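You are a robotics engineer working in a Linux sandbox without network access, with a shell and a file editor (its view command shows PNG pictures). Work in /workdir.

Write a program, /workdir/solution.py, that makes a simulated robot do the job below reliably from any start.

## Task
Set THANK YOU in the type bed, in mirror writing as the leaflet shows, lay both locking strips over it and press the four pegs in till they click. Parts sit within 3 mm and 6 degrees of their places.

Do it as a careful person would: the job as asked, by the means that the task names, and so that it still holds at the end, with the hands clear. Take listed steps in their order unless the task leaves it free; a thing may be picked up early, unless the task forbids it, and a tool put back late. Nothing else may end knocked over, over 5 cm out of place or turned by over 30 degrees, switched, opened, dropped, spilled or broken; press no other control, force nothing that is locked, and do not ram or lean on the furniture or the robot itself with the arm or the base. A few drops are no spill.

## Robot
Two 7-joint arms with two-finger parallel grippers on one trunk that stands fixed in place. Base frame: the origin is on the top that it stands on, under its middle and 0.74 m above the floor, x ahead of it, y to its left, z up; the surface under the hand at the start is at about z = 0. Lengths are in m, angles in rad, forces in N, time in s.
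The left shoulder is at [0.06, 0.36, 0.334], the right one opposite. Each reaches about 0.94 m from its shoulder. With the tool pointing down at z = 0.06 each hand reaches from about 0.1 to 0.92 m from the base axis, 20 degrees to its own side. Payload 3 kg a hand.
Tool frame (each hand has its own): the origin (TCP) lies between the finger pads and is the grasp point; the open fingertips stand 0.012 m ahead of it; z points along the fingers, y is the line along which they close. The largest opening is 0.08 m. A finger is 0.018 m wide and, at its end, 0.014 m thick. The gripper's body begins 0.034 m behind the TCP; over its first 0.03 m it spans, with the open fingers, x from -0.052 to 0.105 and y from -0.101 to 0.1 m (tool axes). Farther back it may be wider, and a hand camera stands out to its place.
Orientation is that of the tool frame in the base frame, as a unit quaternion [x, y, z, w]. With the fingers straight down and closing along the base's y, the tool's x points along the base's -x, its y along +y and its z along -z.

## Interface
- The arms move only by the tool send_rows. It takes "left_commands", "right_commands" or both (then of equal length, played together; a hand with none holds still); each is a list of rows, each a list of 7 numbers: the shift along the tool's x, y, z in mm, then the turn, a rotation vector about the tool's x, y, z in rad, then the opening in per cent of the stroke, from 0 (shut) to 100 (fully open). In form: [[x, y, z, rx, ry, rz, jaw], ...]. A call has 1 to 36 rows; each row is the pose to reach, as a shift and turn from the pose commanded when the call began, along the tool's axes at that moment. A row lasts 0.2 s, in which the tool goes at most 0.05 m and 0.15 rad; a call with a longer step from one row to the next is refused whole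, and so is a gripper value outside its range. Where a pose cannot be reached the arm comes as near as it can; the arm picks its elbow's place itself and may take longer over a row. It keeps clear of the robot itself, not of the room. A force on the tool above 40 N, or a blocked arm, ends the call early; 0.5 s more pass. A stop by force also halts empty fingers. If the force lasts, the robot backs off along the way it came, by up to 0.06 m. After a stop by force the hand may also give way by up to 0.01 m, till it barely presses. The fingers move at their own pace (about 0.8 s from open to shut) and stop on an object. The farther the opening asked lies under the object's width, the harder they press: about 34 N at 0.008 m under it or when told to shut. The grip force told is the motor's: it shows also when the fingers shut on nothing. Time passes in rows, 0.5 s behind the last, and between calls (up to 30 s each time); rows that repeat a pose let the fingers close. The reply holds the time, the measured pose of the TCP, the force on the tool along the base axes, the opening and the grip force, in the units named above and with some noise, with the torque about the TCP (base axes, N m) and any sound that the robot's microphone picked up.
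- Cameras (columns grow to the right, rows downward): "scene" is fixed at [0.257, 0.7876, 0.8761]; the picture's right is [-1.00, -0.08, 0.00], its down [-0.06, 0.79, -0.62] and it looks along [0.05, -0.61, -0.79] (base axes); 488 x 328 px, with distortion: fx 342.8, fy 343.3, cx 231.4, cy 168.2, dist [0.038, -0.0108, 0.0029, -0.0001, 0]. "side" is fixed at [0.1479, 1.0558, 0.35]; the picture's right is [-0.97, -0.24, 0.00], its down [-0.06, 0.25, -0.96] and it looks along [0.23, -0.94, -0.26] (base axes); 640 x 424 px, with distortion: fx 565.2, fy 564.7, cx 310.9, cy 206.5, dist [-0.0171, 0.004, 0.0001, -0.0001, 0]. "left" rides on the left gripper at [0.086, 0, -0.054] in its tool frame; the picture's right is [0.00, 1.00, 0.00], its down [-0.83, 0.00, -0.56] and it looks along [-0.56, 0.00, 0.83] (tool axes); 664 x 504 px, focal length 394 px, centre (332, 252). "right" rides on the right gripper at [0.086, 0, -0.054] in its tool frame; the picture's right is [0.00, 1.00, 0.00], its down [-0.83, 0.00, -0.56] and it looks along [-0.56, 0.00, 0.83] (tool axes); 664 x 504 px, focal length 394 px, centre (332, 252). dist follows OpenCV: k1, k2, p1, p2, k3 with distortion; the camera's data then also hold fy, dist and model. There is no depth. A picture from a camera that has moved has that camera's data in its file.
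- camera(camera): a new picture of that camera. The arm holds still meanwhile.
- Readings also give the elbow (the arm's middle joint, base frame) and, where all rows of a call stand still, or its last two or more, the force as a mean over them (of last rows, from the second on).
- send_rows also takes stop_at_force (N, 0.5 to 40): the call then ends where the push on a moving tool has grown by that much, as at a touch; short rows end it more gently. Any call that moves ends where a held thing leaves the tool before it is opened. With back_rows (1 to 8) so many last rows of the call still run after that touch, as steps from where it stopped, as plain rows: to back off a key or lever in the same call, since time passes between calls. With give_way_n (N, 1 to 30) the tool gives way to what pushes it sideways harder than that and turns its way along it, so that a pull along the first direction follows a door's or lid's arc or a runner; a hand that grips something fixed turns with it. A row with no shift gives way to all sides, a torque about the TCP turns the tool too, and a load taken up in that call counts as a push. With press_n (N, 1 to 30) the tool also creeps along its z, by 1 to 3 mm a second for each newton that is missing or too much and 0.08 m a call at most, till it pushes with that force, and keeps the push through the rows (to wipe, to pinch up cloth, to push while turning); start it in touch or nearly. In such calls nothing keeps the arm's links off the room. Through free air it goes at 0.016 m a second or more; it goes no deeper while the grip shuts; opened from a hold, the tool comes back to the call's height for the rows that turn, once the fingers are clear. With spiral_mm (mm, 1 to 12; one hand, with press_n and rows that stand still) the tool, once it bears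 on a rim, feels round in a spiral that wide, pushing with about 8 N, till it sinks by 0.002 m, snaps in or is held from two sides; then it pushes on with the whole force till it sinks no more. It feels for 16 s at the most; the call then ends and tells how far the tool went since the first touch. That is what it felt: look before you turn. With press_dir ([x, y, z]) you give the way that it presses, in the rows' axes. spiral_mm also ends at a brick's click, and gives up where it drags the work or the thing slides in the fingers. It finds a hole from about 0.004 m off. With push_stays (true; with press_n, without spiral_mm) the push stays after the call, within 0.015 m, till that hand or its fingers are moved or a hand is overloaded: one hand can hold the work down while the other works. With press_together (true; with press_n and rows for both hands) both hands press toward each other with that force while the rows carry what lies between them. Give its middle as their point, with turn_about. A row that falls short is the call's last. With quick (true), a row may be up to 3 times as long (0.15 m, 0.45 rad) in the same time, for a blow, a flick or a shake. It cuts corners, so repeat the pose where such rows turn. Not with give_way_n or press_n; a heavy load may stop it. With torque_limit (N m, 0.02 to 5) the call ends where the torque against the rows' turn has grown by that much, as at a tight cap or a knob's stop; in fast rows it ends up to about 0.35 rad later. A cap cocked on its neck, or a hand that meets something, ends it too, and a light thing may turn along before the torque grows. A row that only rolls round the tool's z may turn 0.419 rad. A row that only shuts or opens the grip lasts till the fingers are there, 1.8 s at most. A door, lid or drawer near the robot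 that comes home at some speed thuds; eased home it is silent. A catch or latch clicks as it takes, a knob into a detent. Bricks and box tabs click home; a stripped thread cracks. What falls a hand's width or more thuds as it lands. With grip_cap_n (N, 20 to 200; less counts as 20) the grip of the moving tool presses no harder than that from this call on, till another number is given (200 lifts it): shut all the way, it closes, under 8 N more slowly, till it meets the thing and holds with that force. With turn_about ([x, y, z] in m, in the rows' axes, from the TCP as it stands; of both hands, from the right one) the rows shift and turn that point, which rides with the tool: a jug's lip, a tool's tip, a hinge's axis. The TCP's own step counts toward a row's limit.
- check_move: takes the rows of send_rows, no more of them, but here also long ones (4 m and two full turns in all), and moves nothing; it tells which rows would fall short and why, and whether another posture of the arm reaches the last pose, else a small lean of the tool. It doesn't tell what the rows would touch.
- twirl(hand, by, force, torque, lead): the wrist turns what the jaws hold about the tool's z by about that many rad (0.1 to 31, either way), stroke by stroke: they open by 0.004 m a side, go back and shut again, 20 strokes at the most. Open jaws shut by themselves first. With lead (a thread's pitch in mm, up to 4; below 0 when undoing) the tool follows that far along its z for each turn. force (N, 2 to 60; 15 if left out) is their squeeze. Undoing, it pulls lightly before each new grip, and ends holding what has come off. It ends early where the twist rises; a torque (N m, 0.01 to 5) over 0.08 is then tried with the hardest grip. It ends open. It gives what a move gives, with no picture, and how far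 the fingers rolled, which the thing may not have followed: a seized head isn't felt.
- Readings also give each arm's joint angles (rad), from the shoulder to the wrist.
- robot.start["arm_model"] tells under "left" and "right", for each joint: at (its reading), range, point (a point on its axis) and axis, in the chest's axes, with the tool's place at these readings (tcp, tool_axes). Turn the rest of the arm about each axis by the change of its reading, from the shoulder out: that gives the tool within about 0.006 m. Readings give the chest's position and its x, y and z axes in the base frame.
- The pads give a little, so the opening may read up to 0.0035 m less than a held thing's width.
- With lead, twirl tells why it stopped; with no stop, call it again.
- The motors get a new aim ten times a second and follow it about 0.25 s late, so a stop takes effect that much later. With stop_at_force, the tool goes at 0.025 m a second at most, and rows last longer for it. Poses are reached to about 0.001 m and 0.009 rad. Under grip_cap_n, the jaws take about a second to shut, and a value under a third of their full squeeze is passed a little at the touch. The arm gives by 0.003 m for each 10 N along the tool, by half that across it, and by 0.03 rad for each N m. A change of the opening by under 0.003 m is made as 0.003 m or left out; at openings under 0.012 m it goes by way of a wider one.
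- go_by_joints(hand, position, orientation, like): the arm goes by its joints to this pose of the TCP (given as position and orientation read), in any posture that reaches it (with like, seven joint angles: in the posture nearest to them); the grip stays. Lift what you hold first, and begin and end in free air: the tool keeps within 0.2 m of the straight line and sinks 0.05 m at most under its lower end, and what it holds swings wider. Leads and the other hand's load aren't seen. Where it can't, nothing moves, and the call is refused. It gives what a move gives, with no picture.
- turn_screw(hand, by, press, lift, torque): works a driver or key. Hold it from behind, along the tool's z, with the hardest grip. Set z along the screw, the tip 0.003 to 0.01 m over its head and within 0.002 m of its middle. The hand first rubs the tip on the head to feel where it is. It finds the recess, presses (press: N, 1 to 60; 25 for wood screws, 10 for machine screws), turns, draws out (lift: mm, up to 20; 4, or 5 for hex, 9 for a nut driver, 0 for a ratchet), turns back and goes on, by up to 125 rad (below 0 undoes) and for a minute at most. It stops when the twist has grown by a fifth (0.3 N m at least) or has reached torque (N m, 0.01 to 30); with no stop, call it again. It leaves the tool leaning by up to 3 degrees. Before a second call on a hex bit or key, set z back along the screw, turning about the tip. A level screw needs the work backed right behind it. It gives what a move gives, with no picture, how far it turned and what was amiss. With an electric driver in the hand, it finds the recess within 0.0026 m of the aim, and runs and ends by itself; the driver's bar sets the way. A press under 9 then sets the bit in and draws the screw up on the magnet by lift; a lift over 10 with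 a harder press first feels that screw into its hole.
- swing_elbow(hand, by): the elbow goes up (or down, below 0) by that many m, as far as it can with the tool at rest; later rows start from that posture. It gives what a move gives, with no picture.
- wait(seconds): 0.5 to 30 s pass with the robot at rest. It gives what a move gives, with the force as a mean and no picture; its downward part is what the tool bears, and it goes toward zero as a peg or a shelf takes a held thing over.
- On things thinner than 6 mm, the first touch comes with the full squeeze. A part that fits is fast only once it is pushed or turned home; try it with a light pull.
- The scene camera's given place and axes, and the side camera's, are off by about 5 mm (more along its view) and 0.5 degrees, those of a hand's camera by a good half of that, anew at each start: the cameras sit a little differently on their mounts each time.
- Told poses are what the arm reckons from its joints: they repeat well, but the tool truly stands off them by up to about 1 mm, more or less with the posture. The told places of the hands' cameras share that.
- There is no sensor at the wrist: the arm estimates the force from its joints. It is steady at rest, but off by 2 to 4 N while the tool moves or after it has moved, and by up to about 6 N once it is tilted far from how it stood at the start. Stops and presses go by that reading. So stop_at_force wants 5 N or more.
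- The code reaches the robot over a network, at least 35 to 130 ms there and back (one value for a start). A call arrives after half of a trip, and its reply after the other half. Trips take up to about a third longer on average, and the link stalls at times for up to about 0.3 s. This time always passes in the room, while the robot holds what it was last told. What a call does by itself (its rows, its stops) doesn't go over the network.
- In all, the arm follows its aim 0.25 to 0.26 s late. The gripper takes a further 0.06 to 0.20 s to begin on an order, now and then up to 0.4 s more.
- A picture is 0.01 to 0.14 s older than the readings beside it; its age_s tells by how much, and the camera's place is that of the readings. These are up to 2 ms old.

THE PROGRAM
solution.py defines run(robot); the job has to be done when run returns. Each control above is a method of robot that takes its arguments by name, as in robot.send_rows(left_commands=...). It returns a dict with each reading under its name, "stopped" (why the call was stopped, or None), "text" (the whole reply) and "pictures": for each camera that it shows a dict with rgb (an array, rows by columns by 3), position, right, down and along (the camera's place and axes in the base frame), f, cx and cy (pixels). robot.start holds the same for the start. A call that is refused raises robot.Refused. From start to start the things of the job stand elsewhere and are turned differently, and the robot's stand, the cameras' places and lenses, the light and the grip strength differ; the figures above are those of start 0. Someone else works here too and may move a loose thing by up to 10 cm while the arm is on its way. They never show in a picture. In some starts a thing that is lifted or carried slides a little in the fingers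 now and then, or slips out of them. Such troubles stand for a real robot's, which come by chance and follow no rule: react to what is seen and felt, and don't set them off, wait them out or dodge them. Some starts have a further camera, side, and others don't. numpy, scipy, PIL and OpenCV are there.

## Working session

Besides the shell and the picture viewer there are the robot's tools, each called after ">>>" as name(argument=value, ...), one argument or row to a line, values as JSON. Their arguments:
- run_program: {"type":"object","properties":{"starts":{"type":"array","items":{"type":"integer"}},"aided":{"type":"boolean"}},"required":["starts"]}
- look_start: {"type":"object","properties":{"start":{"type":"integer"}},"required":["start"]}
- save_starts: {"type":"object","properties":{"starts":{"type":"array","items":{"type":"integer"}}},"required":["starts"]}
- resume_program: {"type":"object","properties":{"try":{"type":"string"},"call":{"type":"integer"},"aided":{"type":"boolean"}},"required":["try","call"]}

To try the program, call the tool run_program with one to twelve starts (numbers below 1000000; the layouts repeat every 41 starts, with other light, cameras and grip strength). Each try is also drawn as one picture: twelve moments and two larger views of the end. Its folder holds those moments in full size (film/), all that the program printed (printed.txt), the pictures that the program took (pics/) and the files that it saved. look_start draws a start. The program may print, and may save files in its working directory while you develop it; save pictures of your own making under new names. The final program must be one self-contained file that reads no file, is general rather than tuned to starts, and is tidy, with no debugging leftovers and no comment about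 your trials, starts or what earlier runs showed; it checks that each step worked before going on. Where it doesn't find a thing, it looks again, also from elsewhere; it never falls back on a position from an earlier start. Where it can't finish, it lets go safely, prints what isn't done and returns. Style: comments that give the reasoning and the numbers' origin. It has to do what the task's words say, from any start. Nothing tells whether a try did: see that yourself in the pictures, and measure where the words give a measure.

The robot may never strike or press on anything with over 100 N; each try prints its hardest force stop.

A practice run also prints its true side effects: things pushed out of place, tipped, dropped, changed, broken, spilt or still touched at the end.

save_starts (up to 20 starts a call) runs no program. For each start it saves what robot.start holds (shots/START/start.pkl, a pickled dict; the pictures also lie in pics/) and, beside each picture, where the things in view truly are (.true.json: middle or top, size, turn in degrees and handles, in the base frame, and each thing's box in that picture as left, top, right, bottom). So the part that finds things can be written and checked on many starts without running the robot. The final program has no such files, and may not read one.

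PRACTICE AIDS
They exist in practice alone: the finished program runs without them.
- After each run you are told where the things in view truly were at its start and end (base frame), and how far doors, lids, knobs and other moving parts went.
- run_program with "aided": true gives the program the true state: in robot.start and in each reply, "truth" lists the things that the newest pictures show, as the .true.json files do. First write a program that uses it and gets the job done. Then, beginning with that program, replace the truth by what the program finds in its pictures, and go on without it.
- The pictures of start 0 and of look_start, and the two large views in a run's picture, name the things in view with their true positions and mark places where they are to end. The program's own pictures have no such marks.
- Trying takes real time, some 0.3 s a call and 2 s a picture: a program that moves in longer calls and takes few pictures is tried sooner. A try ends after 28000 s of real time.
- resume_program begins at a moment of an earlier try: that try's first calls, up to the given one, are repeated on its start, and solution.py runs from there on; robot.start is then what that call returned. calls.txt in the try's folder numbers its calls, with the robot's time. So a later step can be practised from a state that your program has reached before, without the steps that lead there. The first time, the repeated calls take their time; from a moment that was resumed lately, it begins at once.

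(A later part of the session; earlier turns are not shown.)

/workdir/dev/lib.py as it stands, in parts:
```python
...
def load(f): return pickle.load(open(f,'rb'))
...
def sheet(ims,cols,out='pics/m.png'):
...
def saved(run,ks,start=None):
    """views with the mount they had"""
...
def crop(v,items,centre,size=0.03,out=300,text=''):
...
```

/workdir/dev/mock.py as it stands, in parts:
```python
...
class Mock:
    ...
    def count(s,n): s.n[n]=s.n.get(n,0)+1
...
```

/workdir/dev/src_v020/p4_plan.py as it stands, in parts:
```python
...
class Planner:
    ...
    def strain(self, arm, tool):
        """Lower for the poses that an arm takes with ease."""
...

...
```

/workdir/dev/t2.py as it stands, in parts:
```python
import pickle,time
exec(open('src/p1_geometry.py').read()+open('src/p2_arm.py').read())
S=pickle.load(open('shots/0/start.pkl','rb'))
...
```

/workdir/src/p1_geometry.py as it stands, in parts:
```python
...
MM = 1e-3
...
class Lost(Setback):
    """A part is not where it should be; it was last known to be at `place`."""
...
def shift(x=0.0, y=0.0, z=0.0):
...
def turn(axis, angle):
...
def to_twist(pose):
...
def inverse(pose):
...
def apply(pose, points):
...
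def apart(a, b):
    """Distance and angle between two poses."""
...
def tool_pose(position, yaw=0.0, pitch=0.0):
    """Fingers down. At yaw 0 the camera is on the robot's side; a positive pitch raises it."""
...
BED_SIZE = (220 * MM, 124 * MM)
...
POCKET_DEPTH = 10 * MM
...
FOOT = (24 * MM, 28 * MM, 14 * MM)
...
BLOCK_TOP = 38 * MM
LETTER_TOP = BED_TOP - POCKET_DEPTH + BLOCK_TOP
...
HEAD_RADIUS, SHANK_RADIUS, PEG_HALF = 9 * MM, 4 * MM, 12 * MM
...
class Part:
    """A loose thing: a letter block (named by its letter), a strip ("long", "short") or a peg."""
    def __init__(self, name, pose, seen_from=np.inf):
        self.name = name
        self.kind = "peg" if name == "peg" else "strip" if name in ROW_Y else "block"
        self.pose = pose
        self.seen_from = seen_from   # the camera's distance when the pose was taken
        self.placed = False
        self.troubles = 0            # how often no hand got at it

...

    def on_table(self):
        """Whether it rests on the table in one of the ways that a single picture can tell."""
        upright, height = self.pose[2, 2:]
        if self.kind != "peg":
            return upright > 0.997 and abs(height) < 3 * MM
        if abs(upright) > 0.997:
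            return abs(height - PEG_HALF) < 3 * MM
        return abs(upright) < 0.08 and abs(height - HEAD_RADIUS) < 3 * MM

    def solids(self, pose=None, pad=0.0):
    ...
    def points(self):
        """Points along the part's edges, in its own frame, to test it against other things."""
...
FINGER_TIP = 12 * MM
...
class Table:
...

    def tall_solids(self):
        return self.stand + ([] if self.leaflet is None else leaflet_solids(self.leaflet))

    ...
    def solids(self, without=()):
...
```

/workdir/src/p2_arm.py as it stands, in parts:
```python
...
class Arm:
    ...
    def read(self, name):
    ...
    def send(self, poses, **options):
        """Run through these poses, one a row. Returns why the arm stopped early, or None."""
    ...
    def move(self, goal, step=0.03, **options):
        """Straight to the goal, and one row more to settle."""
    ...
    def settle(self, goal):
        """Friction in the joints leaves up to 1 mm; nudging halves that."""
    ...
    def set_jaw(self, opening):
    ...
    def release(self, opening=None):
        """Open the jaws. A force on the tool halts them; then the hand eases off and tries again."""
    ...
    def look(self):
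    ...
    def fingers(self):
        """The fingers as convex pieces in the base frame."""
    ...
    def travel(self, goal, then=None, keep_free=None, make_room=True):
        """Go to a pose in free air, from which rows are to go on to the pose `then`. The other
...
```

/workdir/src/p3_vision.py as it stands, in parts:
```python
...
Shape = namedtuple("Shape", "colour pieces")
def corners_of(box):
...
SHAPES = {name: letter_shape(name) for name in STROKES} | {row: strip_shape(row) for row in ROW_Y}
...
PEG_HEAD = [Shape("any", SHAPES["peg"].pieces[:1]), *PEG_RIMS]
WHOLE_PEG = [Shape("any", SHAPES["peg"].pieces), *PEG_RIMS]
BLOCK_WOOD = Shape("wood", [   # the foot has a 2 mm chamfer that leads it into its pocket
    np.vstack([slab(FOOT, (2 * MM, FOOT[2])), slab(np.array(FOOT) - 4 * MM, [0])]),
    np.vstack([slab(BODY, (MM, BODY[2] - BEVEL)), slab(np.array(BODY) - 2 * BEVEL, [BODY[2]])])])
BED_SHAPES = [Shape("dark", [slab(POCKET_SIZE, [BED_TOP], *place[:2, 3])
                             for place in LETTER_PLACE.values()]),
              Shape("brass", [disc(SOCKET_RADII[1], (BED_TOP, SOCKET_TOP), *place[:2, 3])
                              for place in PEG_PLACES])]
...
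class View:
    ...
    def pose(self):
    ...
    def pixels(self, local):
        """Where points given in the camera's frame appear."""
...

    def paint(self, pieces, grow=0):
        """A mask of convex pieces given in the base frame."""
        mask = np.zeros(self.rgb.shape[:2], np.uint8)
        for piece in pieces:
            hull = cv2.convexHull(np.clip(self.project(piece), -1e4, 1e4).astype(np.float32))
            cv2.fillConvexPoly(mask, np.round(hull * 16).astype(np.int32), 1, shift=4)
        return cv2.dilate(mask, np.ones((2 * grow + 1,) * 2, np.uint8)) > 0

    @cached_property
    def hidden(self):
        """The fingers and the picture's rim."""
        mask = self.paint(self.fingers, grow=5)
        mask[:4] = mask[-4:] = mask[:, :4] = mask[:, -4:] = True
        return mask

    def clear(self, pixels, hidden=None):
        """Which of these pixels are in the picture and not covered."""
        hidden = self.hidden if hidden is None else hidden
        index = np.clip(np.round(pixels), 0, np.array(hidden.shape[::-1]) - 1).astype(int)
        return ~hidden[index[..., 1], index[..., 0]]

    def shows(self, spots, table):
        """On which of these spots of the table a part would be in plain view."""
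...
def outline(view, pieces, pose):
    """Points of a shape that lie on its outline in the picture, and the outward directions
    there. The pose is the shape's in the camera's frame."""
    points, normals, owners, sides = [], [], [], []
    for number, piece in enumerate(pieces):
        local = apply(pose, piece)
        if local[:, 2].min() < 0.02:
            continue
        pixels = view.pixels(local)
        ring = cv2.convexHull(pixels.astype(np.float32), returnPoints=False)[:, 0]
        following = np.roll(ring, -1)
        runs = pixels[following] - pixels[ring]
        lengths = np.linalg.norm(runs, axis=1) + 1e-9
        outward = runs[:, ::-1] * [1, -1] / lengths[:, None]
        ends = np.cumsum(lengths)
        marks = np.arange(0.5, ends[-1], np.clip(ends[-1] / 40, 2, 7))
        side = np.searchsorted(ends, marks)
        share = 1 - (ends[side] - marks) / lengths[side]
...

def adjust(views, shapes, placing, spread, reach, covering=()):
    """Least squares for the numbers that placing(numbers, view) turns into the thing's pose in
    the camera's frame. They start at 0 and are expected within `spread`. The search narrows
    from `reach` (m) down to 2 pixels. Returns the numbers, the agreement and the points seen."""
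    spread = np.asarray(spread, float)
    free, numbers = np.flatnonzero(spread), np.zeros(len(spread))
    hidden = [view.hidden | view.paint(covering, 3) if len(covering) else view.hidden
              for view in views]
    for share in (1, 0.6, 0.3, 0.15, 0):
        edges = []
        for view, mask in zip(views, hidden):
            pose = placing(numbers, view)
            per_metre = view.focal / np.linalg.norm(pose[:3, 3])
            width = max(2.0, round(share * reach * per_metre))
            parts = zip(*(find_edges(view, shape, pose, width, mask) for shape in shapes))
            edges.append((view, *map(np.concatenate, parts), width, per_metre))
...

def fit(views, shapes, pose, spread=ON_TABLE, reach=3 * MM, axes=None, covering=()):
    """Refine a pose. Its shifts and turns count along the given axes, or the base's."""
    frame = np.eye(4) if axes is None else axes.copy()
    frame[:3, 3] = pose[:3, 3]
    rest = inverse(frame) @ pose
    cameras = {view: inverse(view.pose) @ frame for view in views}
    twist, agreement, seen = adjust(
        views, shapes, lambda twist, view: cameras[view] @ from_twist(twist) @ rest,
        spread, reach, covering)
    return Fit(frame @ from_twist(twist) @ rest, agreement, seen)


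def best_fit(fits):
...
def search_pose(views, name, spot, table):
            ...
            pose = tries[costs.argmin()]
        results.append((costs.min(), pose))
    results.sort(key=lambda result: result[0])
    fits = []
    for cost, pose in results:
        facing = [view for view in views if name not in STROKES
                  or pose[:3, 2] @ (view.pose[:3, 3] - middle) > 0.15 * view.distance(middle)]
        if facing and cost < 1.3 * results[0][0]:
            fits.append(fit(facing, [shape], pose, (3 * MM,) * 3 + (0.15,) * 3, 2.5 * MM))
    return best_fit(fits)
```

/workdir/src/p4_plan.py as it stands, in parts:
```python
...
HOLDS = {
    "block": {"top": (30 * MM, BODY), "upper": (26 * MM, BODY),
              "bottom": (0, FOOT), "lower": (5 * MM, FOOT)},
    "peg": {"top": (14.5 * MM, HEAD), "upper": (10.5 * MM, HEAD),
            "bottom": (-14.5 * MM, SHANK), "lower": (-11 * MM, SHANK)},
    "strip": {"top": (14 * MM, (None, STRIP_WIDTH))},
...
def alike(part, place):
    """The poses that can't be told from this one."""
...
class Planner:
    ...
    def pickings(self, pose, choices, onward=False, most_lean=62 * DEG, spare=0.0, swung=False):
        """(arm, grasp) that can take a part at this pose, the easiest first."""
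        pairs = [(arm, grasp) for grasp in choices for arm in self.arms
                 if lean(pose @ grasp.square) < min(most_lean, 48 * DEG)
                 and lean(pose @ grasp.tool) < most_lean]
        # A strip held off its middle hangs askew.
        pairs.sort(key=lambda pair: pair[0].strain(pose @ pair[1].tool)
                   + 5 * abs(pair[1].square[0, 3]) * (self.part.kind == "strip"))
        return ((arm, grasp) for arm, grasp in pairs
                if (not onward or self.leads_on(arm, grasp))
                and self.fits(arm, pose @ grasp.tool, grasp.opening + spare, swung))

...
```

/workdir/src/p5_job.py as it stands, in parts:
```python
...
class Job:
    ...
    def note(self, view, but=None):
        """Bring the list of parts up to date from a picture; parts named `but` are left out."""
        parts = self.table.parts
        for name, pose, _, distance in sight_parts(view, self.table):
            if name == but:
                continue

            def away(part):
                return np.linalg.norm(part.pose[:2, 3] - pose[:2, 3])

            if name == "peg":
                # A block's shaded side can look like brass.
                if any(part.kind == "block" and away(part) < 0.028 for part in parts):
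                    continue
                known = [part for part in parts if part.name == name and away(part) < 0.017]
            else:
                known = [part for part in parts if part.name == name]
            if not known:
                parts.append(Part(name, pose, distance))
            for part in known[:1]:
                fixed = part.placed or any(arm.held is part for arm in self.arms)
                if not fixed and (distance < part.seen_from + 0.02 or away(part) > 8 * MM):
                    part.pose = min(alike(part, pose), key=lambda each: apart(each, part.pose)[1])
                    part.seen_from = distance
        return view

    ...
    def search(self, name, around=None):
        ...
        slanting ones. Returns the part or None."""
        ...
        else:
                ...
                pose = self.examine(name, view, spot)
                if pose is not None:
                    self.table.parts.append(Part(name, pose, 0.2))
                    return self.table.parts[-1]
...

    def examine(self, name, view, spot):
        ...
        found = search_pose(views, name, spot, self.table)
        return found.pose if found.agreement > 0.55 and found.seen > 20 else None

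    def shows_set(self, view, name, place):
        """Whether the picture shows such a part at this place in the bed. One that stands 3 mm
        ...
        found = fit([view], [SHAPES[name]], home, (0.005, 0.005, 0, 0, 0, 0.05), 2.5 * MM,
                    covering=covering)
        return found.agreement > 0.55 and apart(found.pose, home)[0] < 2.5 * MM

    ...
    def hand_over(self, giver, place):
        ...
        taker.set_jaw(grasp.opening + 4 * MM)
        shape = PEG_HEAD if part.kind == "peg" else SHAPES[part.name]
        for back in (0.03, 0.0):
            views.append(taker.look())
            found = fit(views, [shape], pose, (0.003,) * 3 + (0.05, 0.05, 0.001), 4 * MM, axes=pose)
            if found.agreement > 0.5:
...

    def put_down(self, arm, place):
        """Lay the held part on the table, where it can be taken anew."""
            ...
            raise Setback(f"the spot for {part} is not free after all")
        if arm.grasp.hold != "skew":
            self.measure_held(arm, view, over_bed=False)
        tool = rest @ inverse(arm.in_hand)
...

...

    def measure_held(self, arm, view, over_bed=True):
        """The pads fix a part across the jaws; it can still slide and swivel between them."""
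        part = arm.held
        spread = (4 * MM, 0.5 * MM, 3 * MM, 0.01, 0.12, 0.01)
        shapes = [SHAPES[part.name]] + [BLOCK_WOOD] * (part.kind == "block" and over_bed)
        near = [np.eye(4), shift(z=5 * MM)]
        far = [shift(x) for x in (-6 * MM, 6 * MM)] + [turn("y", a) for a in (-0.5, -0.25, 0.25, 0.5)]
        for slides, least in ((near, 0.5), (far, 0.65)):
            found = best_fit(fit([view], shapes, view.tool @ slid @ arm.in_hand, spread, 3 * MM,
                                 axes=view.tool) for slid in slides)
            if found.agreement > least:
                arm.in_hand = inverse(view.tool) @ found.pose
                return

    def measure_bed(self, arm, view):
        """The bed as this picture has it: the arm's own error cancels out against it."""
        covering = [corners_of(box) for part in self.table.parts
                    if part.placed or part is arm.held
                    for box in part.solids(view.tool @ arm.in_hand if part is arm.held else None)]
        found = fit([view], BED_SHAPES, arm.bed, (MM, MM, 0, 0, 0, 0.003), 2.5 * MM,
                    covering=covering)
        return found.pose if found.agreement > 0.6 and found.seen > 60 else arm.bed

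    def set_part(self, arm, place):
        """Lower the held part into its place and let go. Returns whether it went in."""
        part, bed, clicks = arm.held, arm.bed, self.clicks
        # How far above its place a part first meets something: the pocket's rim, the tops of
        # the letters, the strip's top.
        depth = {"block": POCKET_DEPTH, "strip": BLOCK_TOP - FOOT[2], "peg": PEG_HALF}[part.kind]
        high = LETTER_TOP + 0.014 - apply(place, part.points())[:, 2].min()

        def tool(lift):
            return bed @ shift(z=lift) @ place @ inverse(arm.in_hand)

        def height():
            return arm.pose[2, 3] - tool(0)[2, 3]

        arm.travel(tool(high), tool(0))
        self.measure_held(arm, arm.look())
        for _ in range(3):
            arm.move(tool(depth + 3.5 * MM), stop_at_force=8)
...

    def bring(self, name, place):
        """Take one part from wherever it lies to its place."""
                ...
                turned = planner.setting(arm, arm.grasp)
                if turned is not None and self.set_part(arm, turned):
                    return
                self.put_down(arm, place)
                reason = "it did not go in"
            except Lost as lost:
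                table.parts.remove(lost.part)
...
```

View /workdir/pics/m.png

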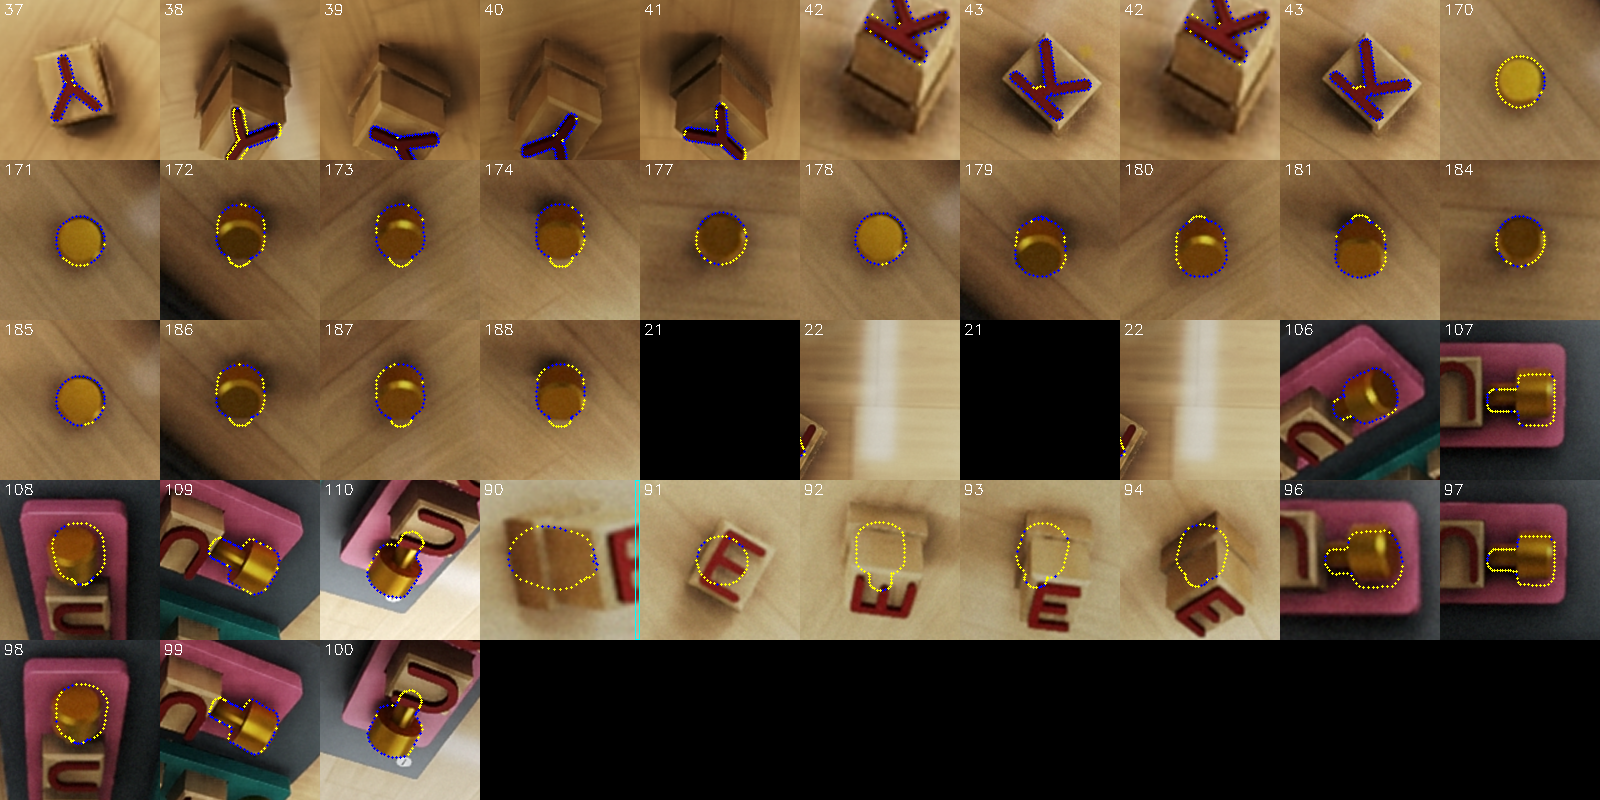

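```bash
cd /workdir; python - <<'E'
def sub(f,*pairs):
    s=open(f).read()
    for a,b in pairs:
        assert s.count(a)==1,(f,a,s.count(a))
        s=s.replace(a,b)
    open(f,'w').write(s)
sub('src/p3_vision.py',
('''    @cached_property
    def hidden(self):
        """The fingers and the picture's rim."""
        mask = self.paint(self.fingers, grow=5)
        mask[:4] = mask[-4:] = mask[:, :4] = mask[:, -4:] = True
        return mask
''','''    @cached_property
    def hidden(self):
        return self.paint(self.fingers, grow=5)
'''),
('''        """Which of these pixels are in the picture and not covered."""
        hidden = self.hidden if hidden is None else hidden
''','''        """Which of these pixels are in the picture and not covered by the fingers, or the given mask."""
        hidden = self.hidden if hidden is None else hidden
'''),
('''        """A mask of convex pieces given in the base frame."""''','''        """A mask of the picture's rim and of convex pieces given in the base frame."""'''),
('''        return cv2.dilate(mask, np.ones((2 * grow + 1,) * 2, np.uint8)) > 0''',
'''        mask[[0, -1]] = mask[:, [0, -1]] = 1
        return cv2.dilate(mask, np.ones((2 * grow + 1,) * 2, np.uint8)) > 0'''),
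('def paint(self, pieces, grow=0):','def paint(self, pieces, grow):'),
('def adjust(views, shapes, placing, spread, reach, covering=()):','def adjust(views, shapes, placing, spread, reach, covering=None):'),
('''    from `reach` (m) down to 2 pixels. Returns the numbers, the agreement and the points seen."""''',
'''    from `reach` (m) down to 2 pixels. The pieces that cover the thing are the fingers, unless
    others are given. Returns the numbers, the agreement and the points seen."""'''),
('''    hidden = [view.hidden | view.paint(covering, 3) if len(covering) else view.hidden
              for view in views]''','''    hidden = [view.hidden if covering is None else view.paint(covering, 4) for view in views]'''),
('axes=None, covering=()):','axes=None, covering=None):'),
('''            fits.append(fit(facing, [shape], pose, (3 * MM,) * 3 + (0.15,) * 3, 2.5 * MM))
''','''            found = fit(facing, [shape], pose, (3 * MM,) * 3 + (0.15,) * 3, 2.5 * MM)
            # Pictures from different postures disagree by a millimetre, so each is judged alone.
            alone = [fit([view], [shape], found.pose, (MM,) * 3 + (0.03,) * 3, 1.5 * MM)
                     for view in facing]
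            fits.append(found._replace(agreement=np.mean([each.agreement for each in alone])))
'''))
sub('src/p4_plan.py',
('''        # A strip held off its middle hangs askew.
        pairs.sort(key=lambda pair: pair[0].strain(pose @ pair[1].tool)
                   + 5 * abs(pair[1].square[0, 3]) * (self.part.kind == "strip"))
        return ((arm, grasp) for arm, grasp in pairs
''','''
        def cost(arm, grasp):
            """A strip held off its middle hangs askew; a skew grasp is surest narrow and deep."""
            tool = pose @ grasp.tool
            return (arm.strain(tool) + 5 * abs(grasp.square[0, 3]) * (self.part.kind == "strip")
                    + 30 * (grasp.width + tool[2, 3]) * (grasp.hold == "skew"))

        return ((arm, grasp) for arm, grasp in sorted(pairs, key=lambda pair: cost(*pair))
'''))
s=open('src/p5_job.py').read()
a=s.index("    def measure_held("); b=s.index("    def bring(")
s=s[:a]+'''    def measure_held(self, arm, view, over_bed=True):
        """The pads fix a part across the jaws; it can still slide and swivel between them.
        Returns whether it was made out."""
        part, shapes, covering = arm.held, [SHAPES[arm.held.name]], None
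        if part.kind == "peg":
            shapes, covering = WHOLE_PEG, []   # the camera looks in between the pads
        elif part.kind == "block" and over_bed:
            shapes.append(BLOCK_WOOD)
        spread = (4 * MM, 0.7 * MM, 3 * MM, 0.01, 0.12, 0.01)
        near = [np.eye(4), shift(z=4 * MM), shift(-3 * MM)]
        far = [shift(x * MM, 0, z * MM) @ turn("y", swivel) for x in (-6, 0, 6) for z in (-5, 0, 5)
               for swivel in (-0.5, -0.25, 0, 0.25, 0.5)]
        fits = []
        for slides, least in ((near, 0.75), (far, 0.6)):
            fits += [fit([view], shapes, view.tool @ slid @ arm.in_hand, spread, 3 * MM, view.tool,
                         covering) for slid in slides]
            # What is mostly hidden agrees by chance, so it is judged as if all were in sight.
            most = fits[0].seen
            found = best_fit(each._replace(agreement=each.agreement * min(1, each.seen / (0.7 * most + 1)))
                             for each in fits)
            if found.agreement > least:
                arm.in_hand = inverse(view.tool) @ found.pose
                return True
        return False

    def measure_bed(self, arm, view):
        """The bed as this picture has it: the arm's own error cancels out against it."""
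        covering = [corners_of(box) for part in self.table.parts
                    if part.placed or part is arm.held
                    for box in part.solids(view.tool @ arm.in_hand if part is arm.held else None)]
        found = fit([view], BED_SHAPES, arm.bed, (MM, MM, 0, 0, 0, 0.003), 2.5 * MM,
                    covering=view.fingers + covering)
        return found.pose if found.agreement > 0.6 and found.seen > 60 else arm.bed

    def set_part(self, arm, place):
        """Lower the held part into its place and let go. Returns whether it went in."""
        part, bed, clicks = arm.held, arm.bed, self.clicks
        # How far above its place a part first meets something: the pocket's rim, the tops of
        # the letters, the strip's top.
        depth = {"block": POCKET_DEPTH, "strip": BLOCK_TOP - FOOT[2], "peg": PEG_HALF}[part.kind]
        high = LETTER_TOP + 0.014 - apply(place, part.points())[:, 2].min()

        def tool(lift):
            return bed @ shift(z=lift) @ place @ inverse(arm.in_hand)

        def height():
            return arm.pose[2, 3] - tool(0)[2, 3]

        def sits_well(view):
            """A part that has slid too far to be made out is better taken anew, once."""
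            return self.measure_held(arm, view) or part.troubles > 0

        def feed_in():
            nonlocal bed
            for _ in range(3):
                stopped = arm.move(tool(depth + 3.5 * MM), stop_at_force=8)
                if stopped and height() > depth + 6 * MM or not sits_well(view := arm.look()):
                    return False
                bed = self.measure_bed(arm, view)
                arm.settle(tool(depth + 3 * MM))
                if part.kind != "peg":
                    arm.move(tool(-0.5 * MM), step=1.5 * MM, stop_at_force=7)
                # The play is 0.5 mm a side, less than the aim is good for: feel for the way in.
                if height() > 2 * MM:
                    arm.send([arm.pose] * 5, press_n=28 if part.kind == "peg" else 10, spiral_mm=4,
                             press_dir=(-arm.pose[2, :3]).tolist())
                # A peg that has not clicked yet stands higher, but is held by its hole.
                if height() < (6 * MM if part.kind == "peg" else 4 * MM):
                    return True
            return False

        arm.travel(tool(high), tool(0))
        if not (sits_well(arm.look()) and feed_in()):
            part.troubles += 1
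            arm.move(tool(high))
            return False
        part.pose, part.placed = self.table.bed @ place, True
        arm.release(arm.grasp.width + 7 * MM)
        arm.move(shift(z=0.04) @ arm.pose, step=0.02)
        if part.kind == "peg":
            part.placed = self.clicks > clicks or self.press(arm, bed @ place)
        else:
            part.placed = self.shows_set(arm.look(), part.name, place)
        if not part.placed:
            raise Lost(part, part.pose[:3, 3], "did not stay in its place")
        return True

    def press(self, arm, home):
        """A stiff peg slides in the pads before it clicks. If it stands in its hole, push on its
        head with the shut fingers. Returns whether it clicked."""
        clicks, view = self.clicks, arm.look()
        found = best_fit(fit([view], PEG_HEAD, home @ shift(z=up * MM), (2 * MM,) * 3 + (0.05, 0.05, 0))
                         for up in (0, 3, 6))
        if found.agreement < 0.55 or np.linalg.norm(found.pose[:2, 3] - home[:2, 3]) > 4 * MM:
            return False
        touch = home @ shift(z=PEG_HALF + FINGER_TIP - HOLDS["peg"]["top"][0]) @ arm.grasp.tool
        arm.set_jaw(0.0)
        # The stop comes some 5 N late. The arm gives by 3 to 4.5 mm for each 10 N, so it aims deep.
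        for force in (22, 32, 35):
            if self.clicks == clicks:
                arm.move(shift(z=9 * MM) @ touch)
                arm.move(shift(z=-0.5 * MM * force) @ touch, step=1.5 * MM, stop_at_force=force)
        arm.move(shift(z=0.05) @ touch)
        return self.clicks > clicks

'''+s[b:]
open('src/p5_job.py','w').write(s)
sub('src/p5_job.py',
('''                if pose is not None:
                    self.table.parts.append(Part(name, pose, 0.2))''','''                if pose is not None and not self.table.known(name, pose):
                    self.table.parts.append(Part(name, pose, 0.2))'''),
('found.agreement > 0.55 and found.seen > 20','found.agreement > 0.5 and found.seen > 20'),
('''                    covering=covering)
        return found.agreement > 0.55 and apart''','''                    covering=view.fingers + covering)
        return found.agreement > 0.55 and apart'''),
('''        shape = PEG_HEAD if part.kind == "peg" else SHAPES[part.name]
''','''        shapes = PEG_HEAD if part.kind == "peg" else [SHAPES[part.name]]
'''),
('found = fit(views, [shape], pose,','found = fit(views, shapes, pose,'),
('''        if arm.grasp.hold != "skew":
            self.measure_held''','''        if arm.grasp.hold != "skew" and part.kind != "peg":
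            self.measure_held'''),
('''                if turned is not None and self.set_part(arm, turned):
                    return
                self.put_down(arm, place)
                reason = "it did not go in"
''','''                if turned is not None:
                    if self.set_part(arm, turned):
                        return
                    reason = "it did not go in"
                    if name == "peg":   # another one may have fallen on the hole
                        lost_at = (table.bed @ place)[:3, 3]
                self.put_down(arm, place)
'''),
('''            def away(part):
                return np.linalg.norm(part.pose[:2, 3] - pose[:2, 3])

            if name == "peg":
                # A block's shaded side can look like brass.
                if any(part.kind == "block" and away(part) < 0.028 for part in parts):
                    continue
                known = [part for part in parts if part.name == name and away(part) < 0.017]
            else:
                known = [part for part in parts if part.name == name]
            if not known:
                parts.append(Part(name, pose, distance))
            for part in known[:1]:
                fixed = part.placed or any(arm.held is part for arm in self.arms)
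                if not fixed and (distance < part.seen_from + 0.02 or away(part) > 8 * MM):
                    part.pose = min(alike(part, pose), key=lambda each: apart(each, part.pose)[1])
                    part.seen_from = distance
''','''            # A block's shaded side can look like brass.
            if name == "peg" and any(part.kind == "block" and part.off(pose) < 0.028 for part in parts):
                continue
            part = self.table.known(name, pose)
            if part is None:
                parts.append(Part(name, pose, distance))
            elif (not part.placed and all(arm.held is not part for arm in self.arms)
                  and (distance < part.seen_from + 0.02 or part.off(pose) > 8 * MM)):
                part.pose = min(alike(part, pose), key=lambda each: apart(each, part.pose)[1])
                part.seen_from = distance
'''),
('''                continue

            # A block's''','''                continue
            # A block's'''))
sub('src/p1_geometry.py',
('''    def on_table(self):''','''    def off(self, pose):
        """How far it is from this pose, seen from above."""
        return np.linalg.norm(self.pose[:2, 3] - pose[:2, 3])

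    def on_table(self):'''),
('''    def tall_solids(self):''','''    def known(self, name, pose):
        """The listed part that a sighting is of, if any. Pegs differ by their places alone."""
        return next((part for part in self.parts
                     if part.name == name and (name != "peg" or part.off(pose) < 0.017)), None)

    def tall_solids(self):'''),
("# how often no hand got at it","# how often it could not be taken or set"))
E
cat > /tmp/a.py <<'E'
exec(open('dev/lib.py').read())
# held parts of every kind, and handover views
import collections
res=collections.defaultdict(list)
_f=fit; LOG=[]
def fit(*a,**k):
    r=_f(*a,**k); LOG.append(r); return r
for run in ['runs/019_start3','runs/020_start0','runs/020_start1','runs/020_start19','runs/020_start38','runs/022_start19']:
    for f in sorted(glob.glob(run+'/v*.pkl')):
        P=load(f)
        if not P.get('held'): continue
        n,ih=P['held']
        if n=='peg' and ih[2,2]>-0.5: continue
        k=int(f[-7:-4]); v,=saved(run,[k]); arm=v.arm; arm.held=Part(n,None); arm.in_hand=ih; LOG.clear()
        over=P['bed'] is not None and (abs(apply(inverse(P['bed']),v.tool[:3,3])[:2])<np.array(BED_SIZE)/2).all()
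        t=time.time(); ok=arm.job.measure_held(arm,v,over); d=to_twist(arm.in_hand@inverse(ih))*[1e3,1e3,1e3,57.3,57.3,57.3]
        a=max(x.agreement for x in LOG); res[arm.held.kind,bool(over)].append([a,max(x.agreement for x in LOG[:3]),LOG[0].seen,*abs(d[[0,2,4]])])
        if len(LOG)>3 or abs(d[4])>4 or abs(d[:3]).max()>3: print(run[5:],k,n,over,ok,f'near {max(x.agreement for x in LOG[:3]):.2f} best {a:.2f} seen {LOG[0].seen}',d.round(1),f'{time.time()-t:.1f}s')
for k,o in res.items(): print(k,len(o),'\n',np.percentile(o,[0,10,50,90,100],axis=0))
E
python /tmp/a.py
```

```text
019_start3 26 A True True near 0.69 best 0.72 seen 88 [ 0.6 -0.2 -0.4 -0.  -0.2  0. ] 0.3s
019_start3 32 N True True near 0.71 best 0.71 seen 96 [ 0.1 -0.2 -0.1 -0.1  0.3  0.1] 0.3s
019_start3 38 K True True near 0.69 best 0.74 seen 97 [-0.8 -0.7  4.7 -0.1 29.9 -0. ] 0.3s
019_start3 78 peg True True near 0.66 best 0.78 seen 132 [-1.5 -1.2  1.6 -0.2  0.2 -0. ] 0.4s
020_start0 28 N True True near 0.70 best 0.70 seen 89 [ 0.5 -0.2  0.1 -0.1  0.1 -0. ] 0.4s
020_start0 32 K True True near 0.75 best 0.75 seen 92 [ 0.  -0.4 -0.2 -0.1  0.  -0. ] 0.3s
020_start1 30 N True True near 0.69 best 0.69 seen 98 [-0.1 -0.2 -0.3  0.  -0.1 -0. ] 0.4s
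020_start1 51 K True True near 0.66 best 0.67 seen 99 [-0.2  0.1 -0.1 -0.  -0.1  0.1] 0.4s
020_start19 25 A True True near 0.63 best 0.63 seen 84 [ 0.5  0.1 -0.   0.1 -0.8 -0. ] 0.3s
020_start19 29 N True True near 0.73 best 0.73 seen 98 [ 0.   0.1  0.1  0.   0.2 -0. ] 0.4s
020_start19 33 K True True near 0.74 best 0.74 seen 92 [ 0.6  0.3  0.3  0.1  0.4 -0. ] 0.4s
020_start19 54 long True True near 0.91 best 0.91 seen 157 [-3.2 -1.   0.6 -0.   0.1 -0.4] 0.0s
020_start38 33 H True True near 0.86 best 0.86 seen 109 [-4.7 -0.5  2.3  0.  -2.  -0.1] 0.0s
020_start38 37 A True True near 0.65 best 0.65 seen 83 [ 0.7 -0.  -1.  -0.2  0.5  0. ] 0.4s
020_start38 48 K True True near 0.73 best 0.73 seen 96 [ 0.3  0.1 -0.1  0.2 -0.3 -0. ] 0.3s
020_start38 59 U False True near 0.59 best 0.65 seen 156 [-1.1 -1.1  2.1 -0.3 12.3 -0.2] 0.4s
020_start38 73 short True True near 0.69 best 0.69 seen 85 [-0.7 -0.9 -0.5 -0.2  0.7 -0. ] 0.3s
020_start38 74 short True True near 0.73 best 0.73 seen 83 [-1.  -0.8  0.2 -0.3  0.3  0.1] 0.3s
022_start19 23 T True True near 0.75 best 0.77 seen 79 [-1.  -0.4  0.9 -0.1  0.6 -0. ] 0.3s
022_start19 34 A True True near 0.65 best 0.65 seen 85 [ 0.7 -0.2 -0.6 -0.1 -0.6 -0. ] 0.4s
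022_start19 38 N True True near 0.70 best 0.70 seen 98 [0.3 0.3 0.2 0.  0.2 0. ] 0.4s
022_start19 42 K True True near 0.74 best 0.76 seen 91 [ 0.4  0.4  0.1  0.1  0.7 -0. ] 0.4s
022_start19 89 peg True True near 0.65 best 0.87 seen 120 [-4.2 -0.3 -3.   0.  34.1  0. ] 0.5s
022_start19 123 peg True True near 0.51 best 0.96 seen 132 [  3.    0.2 -12.1  -0.1  -9.9   0. ] 0.5s
('block', False) 21 
 [[  0.647   0.59   38.      0.052   0.123   0.037]
 [  0.858   0.858  47.      0.214   0.252   0.08 ]
 [  0.961   0.961  66.      0.728   0.548   0.596]
 [  1.      1.    156.      2.043   1.539   2.18 ]
 [  1.      1.    232.      2.959   2.085  12.276]]
('block', True) 96 
 [[  0.631   0.631  76.      0.005   0.008   0.004]
 [  0.733   0.719  82.      0.103   0.102   0.04 ]
 [  0.84    0.84   99.      0.477   0.334   0.264]
 [  0.898   0.898 212.      1.452   1.17    0.641]
 [  0.948   0.948 230.      4.655   4.746  29.936]]
('strip', True) 24 
 [[  0.694   0.694  83.      0.027   0.061   0.005]
 [  0.832   0.832 145.3     0.098   0.099   0.036]
 [  0.901   0.901 275.      0.412   0.225   0.12 ]
 [  0.969   0.969 343.1     1.878   0.822   0.521]
 [  0.994   0.994 344.      3.204   1.301   1.028]]
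('peg', True) 49 
 [[  0.78    0.508 120.      0.008   0.012   0.008]
 [  0.825   0.817 132.      0.226   0.17    0.212]
 [  0.879   0.879 132.      0.745   0.489   0.933]
 [  0.919   0.917 133.      1.758   1.004   2.338]
 [  0.962   0.947 133.      4.161  12.053  34.125]]
('strip', False) 1 
 [[  0.985   0.985 331.      0.215   0.489   0.209]
 [  0.985   0.985 331.      0.215   0.489   0.209]
 [  0.985   0.985 331.      0.215   0.489   0.209]
 [  0.985   0.985 331.      0.215   0.489   0.209]
 [  0.985   0.985 331.      0.215   0.489   0.209]]
('peg', False) 1 
 [[  0.856   0.856 132.      0.623   0.466   1.889]
 [  0.856   0.856 132.      0.623   0.466   1.889]
 [  0.856   0.856 132.      0.623   0.466   1.889]
 [  0.856   0.856 132.      0.623   0.466   1.889]
 [  0.856   0.856 132.      0.623   0.466   1.889]]
```

```bash
cd /workdir; python - <<'E'
s=open('src/p5_job.py').read()
a=s.index("    def measure_held("); b=s.index("    def measure_bed(")
s=s[:a]+'''    def measure_held(self, arm, view, over_bed=True):
        """The pads fix a part across the jaws; it can still slide and swivel between them.
        The camera looks in between the pads, so nothing covers it. Returns whether it was made out."""
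        part = arm.held
        shapes = WHOLE_PEG if part.kind == "peg" else [SHAPES[part.name]]
        if part.kind == "block" and over_bed:   # wood stands out against the bed, not the table
            shapes.append(BLOCK_WOOD)
        spread = (4 * MM, 0.7 * MM, 3 * MM, 0.01, 0.12, 0.01)

        def best(slides):
            return best_fit(fit([view], shapes, view.tool @ slid @ arm.in_hand, spread, 3 * MM,
                                view.tool, covering=[]) for slid in slides)

        found = best([np.eye(4), shift(z=4 * MM), shift(-3 * MM)])
        if found.agreement < 0.75:
            # One of many starts may fit by chance, so a far fit has to be clearly better.
            far = best(shift(x * MM, 0, z * MM) @ turn("y", swivel) for x in (-6, 0, 6)
                       for z in (-5, 0, 5) for swivel in (-0.5, -0.25, 0, 0.25, 0.5))
            if far.agreement > max(0.7, found.agreement + 0.12) and far.seen > 0.7 * found.seen:
                found = far
        if found.agreement > 0.55:
            arm.in_hand = inverse(view.tool) @ found.pose
        return found.agreement > 0.55

'''+s[b:]
open('src/p5_job.py','w').write(s)
E
python /tmp/a.py
```

```text
019_start3 26 A True True near 0.74 best 0.75 seen 145 [ 0.5 -0.2 -0.4 -0.1 -0.3 -0. ] 0.4s
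019_start3 32 N True True near 0.74 best 0.74 seen 157 [ 0.3 -0.1 -0.2  0.   0.4  0.1] 0.4s
019_start3 37 K True True near 0.75 best 0.75 seen 151 [-1.6 -1.2  1.5 -0.1 -0.  -0. ] 0.4s
019_start3 38 K True True near 0.64 best 0.76 seen 152 [ 0.2  0.  -0.2  0.1  0.3  0.1] 0.4s
019_start3 78 peg True True near 0.66 best 0.78 seen 132 [-1.5 -1.2  1.6 -0.2  0.2 -0. ] 0.4s
020_start0 28 N True True near 0.74 best 0.76 seen 154 [ 0.5 -0.2  0.1 -0.   0.1  0. ] 0.4s
020_start1 20 H True True near 0.75 best 0.78 seen 169 [ 0.9 -0.4 -0.3  0.   0.2 -0.1] 0.4s
020_start1 51 K True True near 0.70 best 0.72 seen 158 [ 0.2  0.1 -0.3  0.1  0.1  0.2] 0.4s
020_start19 25 A True True near 0.71 best 0.73 seen 139 [ 0.6  0.1 -0.   0.1 -0.6 -0. ] 0.4s
020_start19 28 N True True near 0.72 best 0.73 seen 156 [-2.4 -1.2  2.4 -0.3  0.   0. ] 0.4s
020_start19 29 N True True near 0.71 best 0.71 seen 156 [0.  0.1 0.1 0.1 0.1 0.1] 0.4s
020_start19 33 K True True near 0.69 best 0.72 seen 150 [0.7 0.3 0.2 0.1 0.1 0. ] 0.4s
020_start19 54 long True True near 0.86 best 0.86 seen 181 [-3.2 -1.   0.7 -0.   0.1 -0.4] 0.0s
020_start38 33 H True True near 0.82 best 0.82 seen 164 [-4.6 -0.5  2.2  0.1 -2.1 -0. ] 0.0s
020_start38 37 A True True near 0.73 best 0.73 seen 140 [-0.1  0.  -0.5 -0.1 -0.1 -0. ] 0.4s
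020_start38 59 U False True near 0.56 best 0.57 seen 217 [ 2.2 -1.  -0.3 -0.2  3.3 -0.3] 0.5s
020_start38 73 short True True near 0.72 best 0.72 seen 112 [-1.1 -0.8 -0.1 -0.1  0.4  0.1] 0.4s
020_start38 74 short True True near 0.74 best 0.74 seen 110 [-1.1 -0.7  0.3 -0.2  0.2  0.2] 0.4s
022_start19 23 T True True near 0.71 best 0.75 seen 138 [-0.8 -0.4  0.8  0.   0.2  0.1] 0.4s
022_start19 34 A True True near 0.63 best 0.65 seen 139 [-0.1 -0.2 -0.1 -0.1 -0.7 -0. ] 0.4s
022_start19 37 N True True near 0.74 best 0.74 seen 158 [-0.7 -1.6  0.9 -0.3 -0.3  0.1] 0.4s
022_start19 38 N True True near 0.73 best 0.73 seen 157 [0.1 0.3 0.3 0.2 0.1 0.1] 0.4s
022_start19 42 K True True near 0.74 best 0.74 seen 151 [ 0.5  0.4 -0.   0.2  0.4 -0. ] 0.4s
022_start19 89 peg True True near 0.65 best 0.87 seen 120 [-4.2 -0.3 -3.   0.  34.1  0. ] 0.4s
022_start19 123 peg True True near 0.51 best 0.96 seen 132 [  3.    0.2 -12.1  -0.1  -9.9   0. ] 0.4s
('block', False) 21 
 [[  0.575   0.562  65.      0.009   0.053   0.086]
 [  0.888   0.888  67.      0.058   0.066   0.177]
 [  0.938   0.938  98.      0.63    0.281   0.665]
 [  0.977   0.977 217.      2.065   0.768   1.812]
 [  1.      1.    306.      2.443   1.531   3.276]]
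('block', True) 96 
 [[  0.655   0.633 138.      0.015   0.003   0.001]
 [  0.741   0.735 139.      0.068   0.062   0.031]
 [  0.816   0.816 158.      0.442   0.321   0.263]
 [  0.866   0.866 318.      1.197   0.965   0.585]
 [  0.882   0.882 325.      4.62    2.375   2.051]]
('strip', True) 24 
 [[  0.721   0.721 110.      0.023   0.024   0.   ]
 [  0.768   0.768 172.6     0.159   0.081   0.041]
 [  0.861   0.861 309.5     0.409   0.213   0.121]
 [  0.928   0.928 380.7     1.888   0.834   0.425]
 [  0.986   0.986 382.      3.223   1.308   1.025]]
('peg', True) 49 
 [[  0.78    0.508 120.      0.008   0.012   0.008]
 [  0.825   0.817 132.      0.226   0.17    0.212]
 [  0.879   0.879 132.      0.745   0.489   0.933]
 [  0.919   0.917 133.      1.758   1.004   2.338]
 [  0.962   0.947 133.      4.161  12.053  34.125]]
('strip', False) 1 
 [[  0.956   0.956 365.      0.264   0.441   0.217]
 [  0.956   0.956 365.      0.264   0.441   0.217]
 [  0.956   0.956 365.      0.264   0.441   0.217]
 [  0.956   0.956 365.      0.264   0.441   0.217]
 [  0.956   0.956 365.      0.264   0.441   0.217]]
('peg', False) 1 
 [[  0.856   0.856 132.      0.623   0.466   1.889]
 [  0.856   0.856 132.      0.623   0.466   1.889]
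 [  0.856   0.856 132.      0.623   0.466   1.889]
 [  0.856   0.856 132.      0.623   0.466   1.889]
 [  0.856   0.856 132.      0.623   0.466   1.889]]
```

```bash
cd /workdir; cat > /tmp/a.py <<'E'
exec(open('dev/lib.py').read())
import re
ims=[]
for run in ['runs/019_start3','runs/020_start0','runs/020_start1','runs/020_start19','runs/020_start38','runs/022_start19']:
    for a,b in re.findall(r'fit \(view(\d+), view(\d+)\) brass',open(run+'/log.txt').read()):
        V=saved(run,[int(a),int(b)]); 
        pose=V[0].tool@shift(z=0.065)@inverse(tool_pose((0,0,0.0145),np.pi)); pose0=pose; o=[]
        for n in (1,2):
            f=fit(V[:n],PEG_HEAD,pose,(0.003,)*3+(0.05,0.05,0.001),4*MM,axes=pose); g=fit(V[:n],[Shape('brass',SHAPES['peg'].pieces[:1])],pose,(0.003,)*3+(0.05,0.05,0.001),4*MM,axes=pose)
            if f.agreement>0.5: pose=f.pose
            o.append(f'{f.agreement:.2f} {(to_twist(inverse(pose0)@f.pose)*[1e3,1e3,1e3,57,57,57])[:5].round(1)} (brass {g.agreement:.2f} {(to_twist(inverse(pose0)@g.pose)*1e3)[:3].round(1)})')
        print(run[5:],a,*o)
        ims+=[crop(v,[(PEG_HEAD,f.pose)],f.pose[:3,3],0.02,130,f'{v.number}') for v in V]
sheet(ims,10)
E
python /tmp/a.py
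```

```text
019_start3 70 0.53 [ 1.7  1.3  3.2 -0.4  0.5] (brass 0.75 [-0.3  1.4 -0.7]) 0.75 [ 0.9  1.4  1.3 -0.8 -0.3] (brass 0.69 [1.  1.5 1.4])
019_start3 76 0.45 [ 2.8 -0.8  2.7 -0.4  3.1] (brass 0.65 [ 1.1 -0.8 -1.9]) 0.78 [ 2.2 -0.9  0.  -0.6 -0.4] (brass 0.65 [ 1.6 -0.7 -0.6])
019_start3 84 0.53 [ 3.4  2.4  2.8 -0.5  1.6] (brass 0.80 [ 1.7  2.6 -1. ]) 0.77 [ 2.9  2.4  1.1 -0.6  0.2] (brass 0.66 [2.8 2.5 1.1])
019_start3 91 0.71 [ 0.6  1.1  1.7 -0.   0.4] (brass 0.78 [-0.4  1.2 -0.2]) 0.70 [0.9 1.3 2.3 0.  1.7] (brass 0.70 [-0.   1.3  0.4])
020_start0 66 0.61 [ 1.4 -0.7  2.6 -0.8  2. ] (brass 0.75 [-0.2 -0.5 -1.2]) 0.81 [ 0.5 -0.8 -0.1 -1.4 -0.5] (brass 0.82 [ 0.1 -0.8 -0.4])
020_start0 73 0.77 [ 1.4 -0.2  0.7  0.4  2.4] (brass 0.82 [ 0.8 -0.3 -0.5]) 0.82 [ 1.4 -0.4  0.8  0.1  2.7] (brass 0.85 [ 1.  -0.4  0.2])
020_start0 78 0.68 [ 2.2 -0.8  1.  -0.5  0.2] (brass 0.78 [ 1.2 -0.7 -0.9]) 0.79 [ 2.2 -0.7  0.7 -0.5 -0.3] (brass 0.75 [ 1.8 -0.6  0.2])
020_start0 89 0.69 [ 0.7 -0.3  0.6 -0.6  0.4] (brass 0.72 [ 0.  -0.1 -0.8]) 0.78 [ 0.1 -0.1 -0.5 -0.6  0.4] (brass 0.75 [ 0.2 -0.  -0.6])
020_start1 78 0.79 [ 0.9  0.3  1.5 -0.4 -0.2] (brass 0.80 [-0.1  0.5 -0.5]) 0.82 [ 1.1  0.2  1.6 -0.3 -0.5] (brass 0.79 [0.7 0.2 1.2])
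020_start1 85 0.76 [-0.8  0.6  1.1 -0.1 -0.2] (brass 0.75 [-1.3  0.7  0. ]) 0.82 [-1.   0.5  0.8 -0.5  0.4] (brass 0.72 [-1.1  0.6  0.6])
020_start1 92 0.61 [-0.7 -0.2  3.1 -0.3  0.4] (brass 0.75 [-2.2 -0.1  0.1]) 0.81 [-1.7 -0.2  1.1 -0.1 -0.5] (brass 0.78 [-2.  -0.2  0.8])
020_start1 103 0.78 [ 0.1  1.2  0.2 -0.1 -0.2] (brass 0.75 [-0.5  1.2 -0.9]) 0.85 [-0.9  1.3 -1.7  0.1 -0.8] (brass 0.80 [-1.   1.3 -1.9])
020_start19 100 0.79 [ 1.2  1.6 -1.6 -0.2 -0.1] (brass 0.70 [ 1.1  1.6 -1.7]) 0.75 [ 1.3  1.7 -1.   0.1  1.6] (brass 0.81 [ 0.5  1.7 -2.7])
020_start19 108 0.78 [ 2.4  1.6 -0.4 -0.3  0.1] (brass 0.85 [ 1.6  1.6 -2. ]) 0.79 [ 3.2  1.7  1.  -0.1 -0.1] (brass 0.71 [2.5 1.7 0. ])
020_start19 142 0.87 [-0.3 -1.   1.7 -0.8  0.3] (brass 0.93 [-0.9 -0.9  0.7]) 0.89 [-0.3 -1.1  1.9 -0.9  0.4] (brass 0.89 [-0.6 -1.1  1.3])
020_start19 152 0.82 [ 1.4  2.1  0.6 -0.2 -0.3] (brass 0.78 [ 0.5  2.4 -1. ]) 0.85 [ 1.2  2.2  0.3 -0.1  0.4] (brass 0.76 [ 1.   2.3 -0.1])
020_start19 156 0.38 [ 0.4  1.6 -2.7  0.3 -1.9] (brass 0.23 [-0.3  2.  -0.4]) 0.40 [ 0.9 -0.1 -0.7 -3.4 -0.6] (brass 0.26 [-0.2  1.9 -0.2])
020_start19 160 0.77 [ 2.   0.7 -1.2 -0.7 -0. ] (brass 0.80 [ 1.5  0.8 -2.2]) 0.84 [ 1.9  0.7 -1.5 -0.7  0.3] (brass 0.80 [ 1.7  0.8 -1.9])
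020_start19 194 0.73 [ 2.   1.  -0.3  0.  -0.3] (brass 0.82 [ 1.5  1.1 -1.1]) 0.79 [ 1.8  0.8 -0.6 -0.1  0.2] (brass 0.76 [ 1.7  0.9 -0.8])
020_start38 78 0.83 [ 0.7  2.1  1.3 -0.4 -0.1] (brass 0.88 [-0.3  2.2 -0.5]) 0.84 [ 0.   2.   0.3 -0.1  0.7] (brass 0.76 [0.3 2.  0.3])
020_start38 83 0.79 [-1.4  0.7  0.8 -0.3  0.3] (brass 0.78 [-2.2  0.6 -0.4]) 0.78 [-2.4  0.7 -0.5 -0.4  1.3] (brass 0.78 [-2.3  0.7 -0.6])
020_start38 88 0.78 [ 1.5 -0.1  1.4  0.1  0.1] (brass 0.80 [ 0.5 -0.2 -0.5]) 0.80 [ 1.  -0.   0.5 -0.1  0.2] (brass 0.72 [0.9 0.  0.2])
020_start38 93 0.39 [-0.   0.4 -0.6 -0.5 -5.4] (brass 0.30 [0.  0.4 0.1]) 0.39 [-2.2  0.9 -3.5  0.1 -4.4] (brass 0.25 [-0.9  0.9  1.3])
020_start38 97 0.39 [1.  1.  2.1 0.2 1.4] (brass 0.15 [-1.7  1.1  1.3]) 0.25 [-3.5  0.3 -7.8  0.4 -2.2] (brass 0.09 [ 1.   2.5 -2.4])
020_start38 99 0.23 [ 0.7 -0.2  1.1  1.   1.4] (brass 0.00 [ 1.  -0.9  1. ]) 0.25 [-1.3 -1.9 -3.  -0.2 -0.8] (brass 0.11 [2.8 1.2 0.5])
020_start38 101 0.25 [ 1.1 -1.3  2.3  0.4  0.8] (brass 0.00 [0. 0. 0.]) 0.29 [ 1.  -2.1 -0.2  0.5 -1.6] (brass 0.00 [1.  0.8 0. ])
020_start38 103 0.20 [ 0.1 -1.8  1.2  0.7  0.2] (brass 0.15 [-3.   1.4  2.6]) 0.27 [-2.  -1.5 -4.   0.3  0.3] (brass 0.10 [2.6 1.1 0.2])
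020_start38 105 0.28 [ 1.3 -0.3  1.5  0.3  1.5] (brass 0.23 [-2.5  1.8  2.8]) 0.19 [-2.8 -1.  -5.2  1.1 -1.3] (brass 0.07 [ 1.6  2.1 -1.3])
020_start38 107 0.25 [ 0.6 -2.   1.5 -0.5  0.1] (brass 0.00 [-1.9 -0.2  1.5]) 0.28 [-1.9 -1.1 -3.6  1.1 -0.4] (brass 0.10 [ 0.6  1.1 -1.3])
020_start38 109 0.23 [-0.2 -1.6  2.9  0.9  0.4] (brass 0.00 [-2.7  0.7  2.1]) 0.26 [ 0.9 -1.9 -1.2  0.7 -1.9] (brass 0.07 [ 0.8  1.2 -1.1])
020_start38 120 0.29 [ 1.4  0.4 -1.3 -0.5 -1.9] (brass 0.10 [ 0.8  0.5 -0.4]) 0.25 [0.2 0.6 0.1 1.2 1.6] (brass 0.26 [ 0.2  0.5 -0.1])
020_start38 125 0.83 [ 0.5  0.5  0.3 -0.3 -0.6] (brass 0.78 [-0.2  0.5 -0.9]) 0.84 [ 0.5  0.7  0.1  0.1 -0.6] (brass 0.75 [ 0.2  0.6 -0.4])
022_start19 72 0.79 [ 0.7  0.8  3.4 -1.  -0.1] (brass 0.78 [-0.4  0.9  1.4]) 0.85 [ 1.   0.7  3.9 -1.3  0.3] (brass 0.74 [0.7 0.8 3.3])
022_start19 79 0.80 [ 2.1  0.5  0.2 -0.6 -0.5] (brass 0.85 [ 1.3  0.6 -1.4]) 0.77 [ 2.8  0.7  1.8 -0.4  0.3] (brass 0.72 [2.  0.6 0.2])
022_start19 86 0.78 [ 2.   0.6  0.6 -0.2 -0.3] (brass 0.82 [ 0.9  0.6 -1.7]) 0.78 [ 2.1  0.7  0.8  0.  -0.3] (brass 0.74 [2.  0.7 0.4])
022_start19 119 0.76 [ 1.9  0.3 -0.2 -0.  -0.5] (brass 0.78 [ 1.4  0.3 -1.1]) 0.82 [ 2.4  0.5  0.7  0.4 -0.4] (brass 0.71 [2.  0.5 0.3])
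022_start19 128 0.82 [ 1.1  0.3  2.8 -0.4 -0.7] (brass 0.85 [0.2 0.5 1.2]) 0.72 [ 0.8  0.7  2.6 -0.4  0.1] (brass 0.76 [0.8 0.7 2.2])
```

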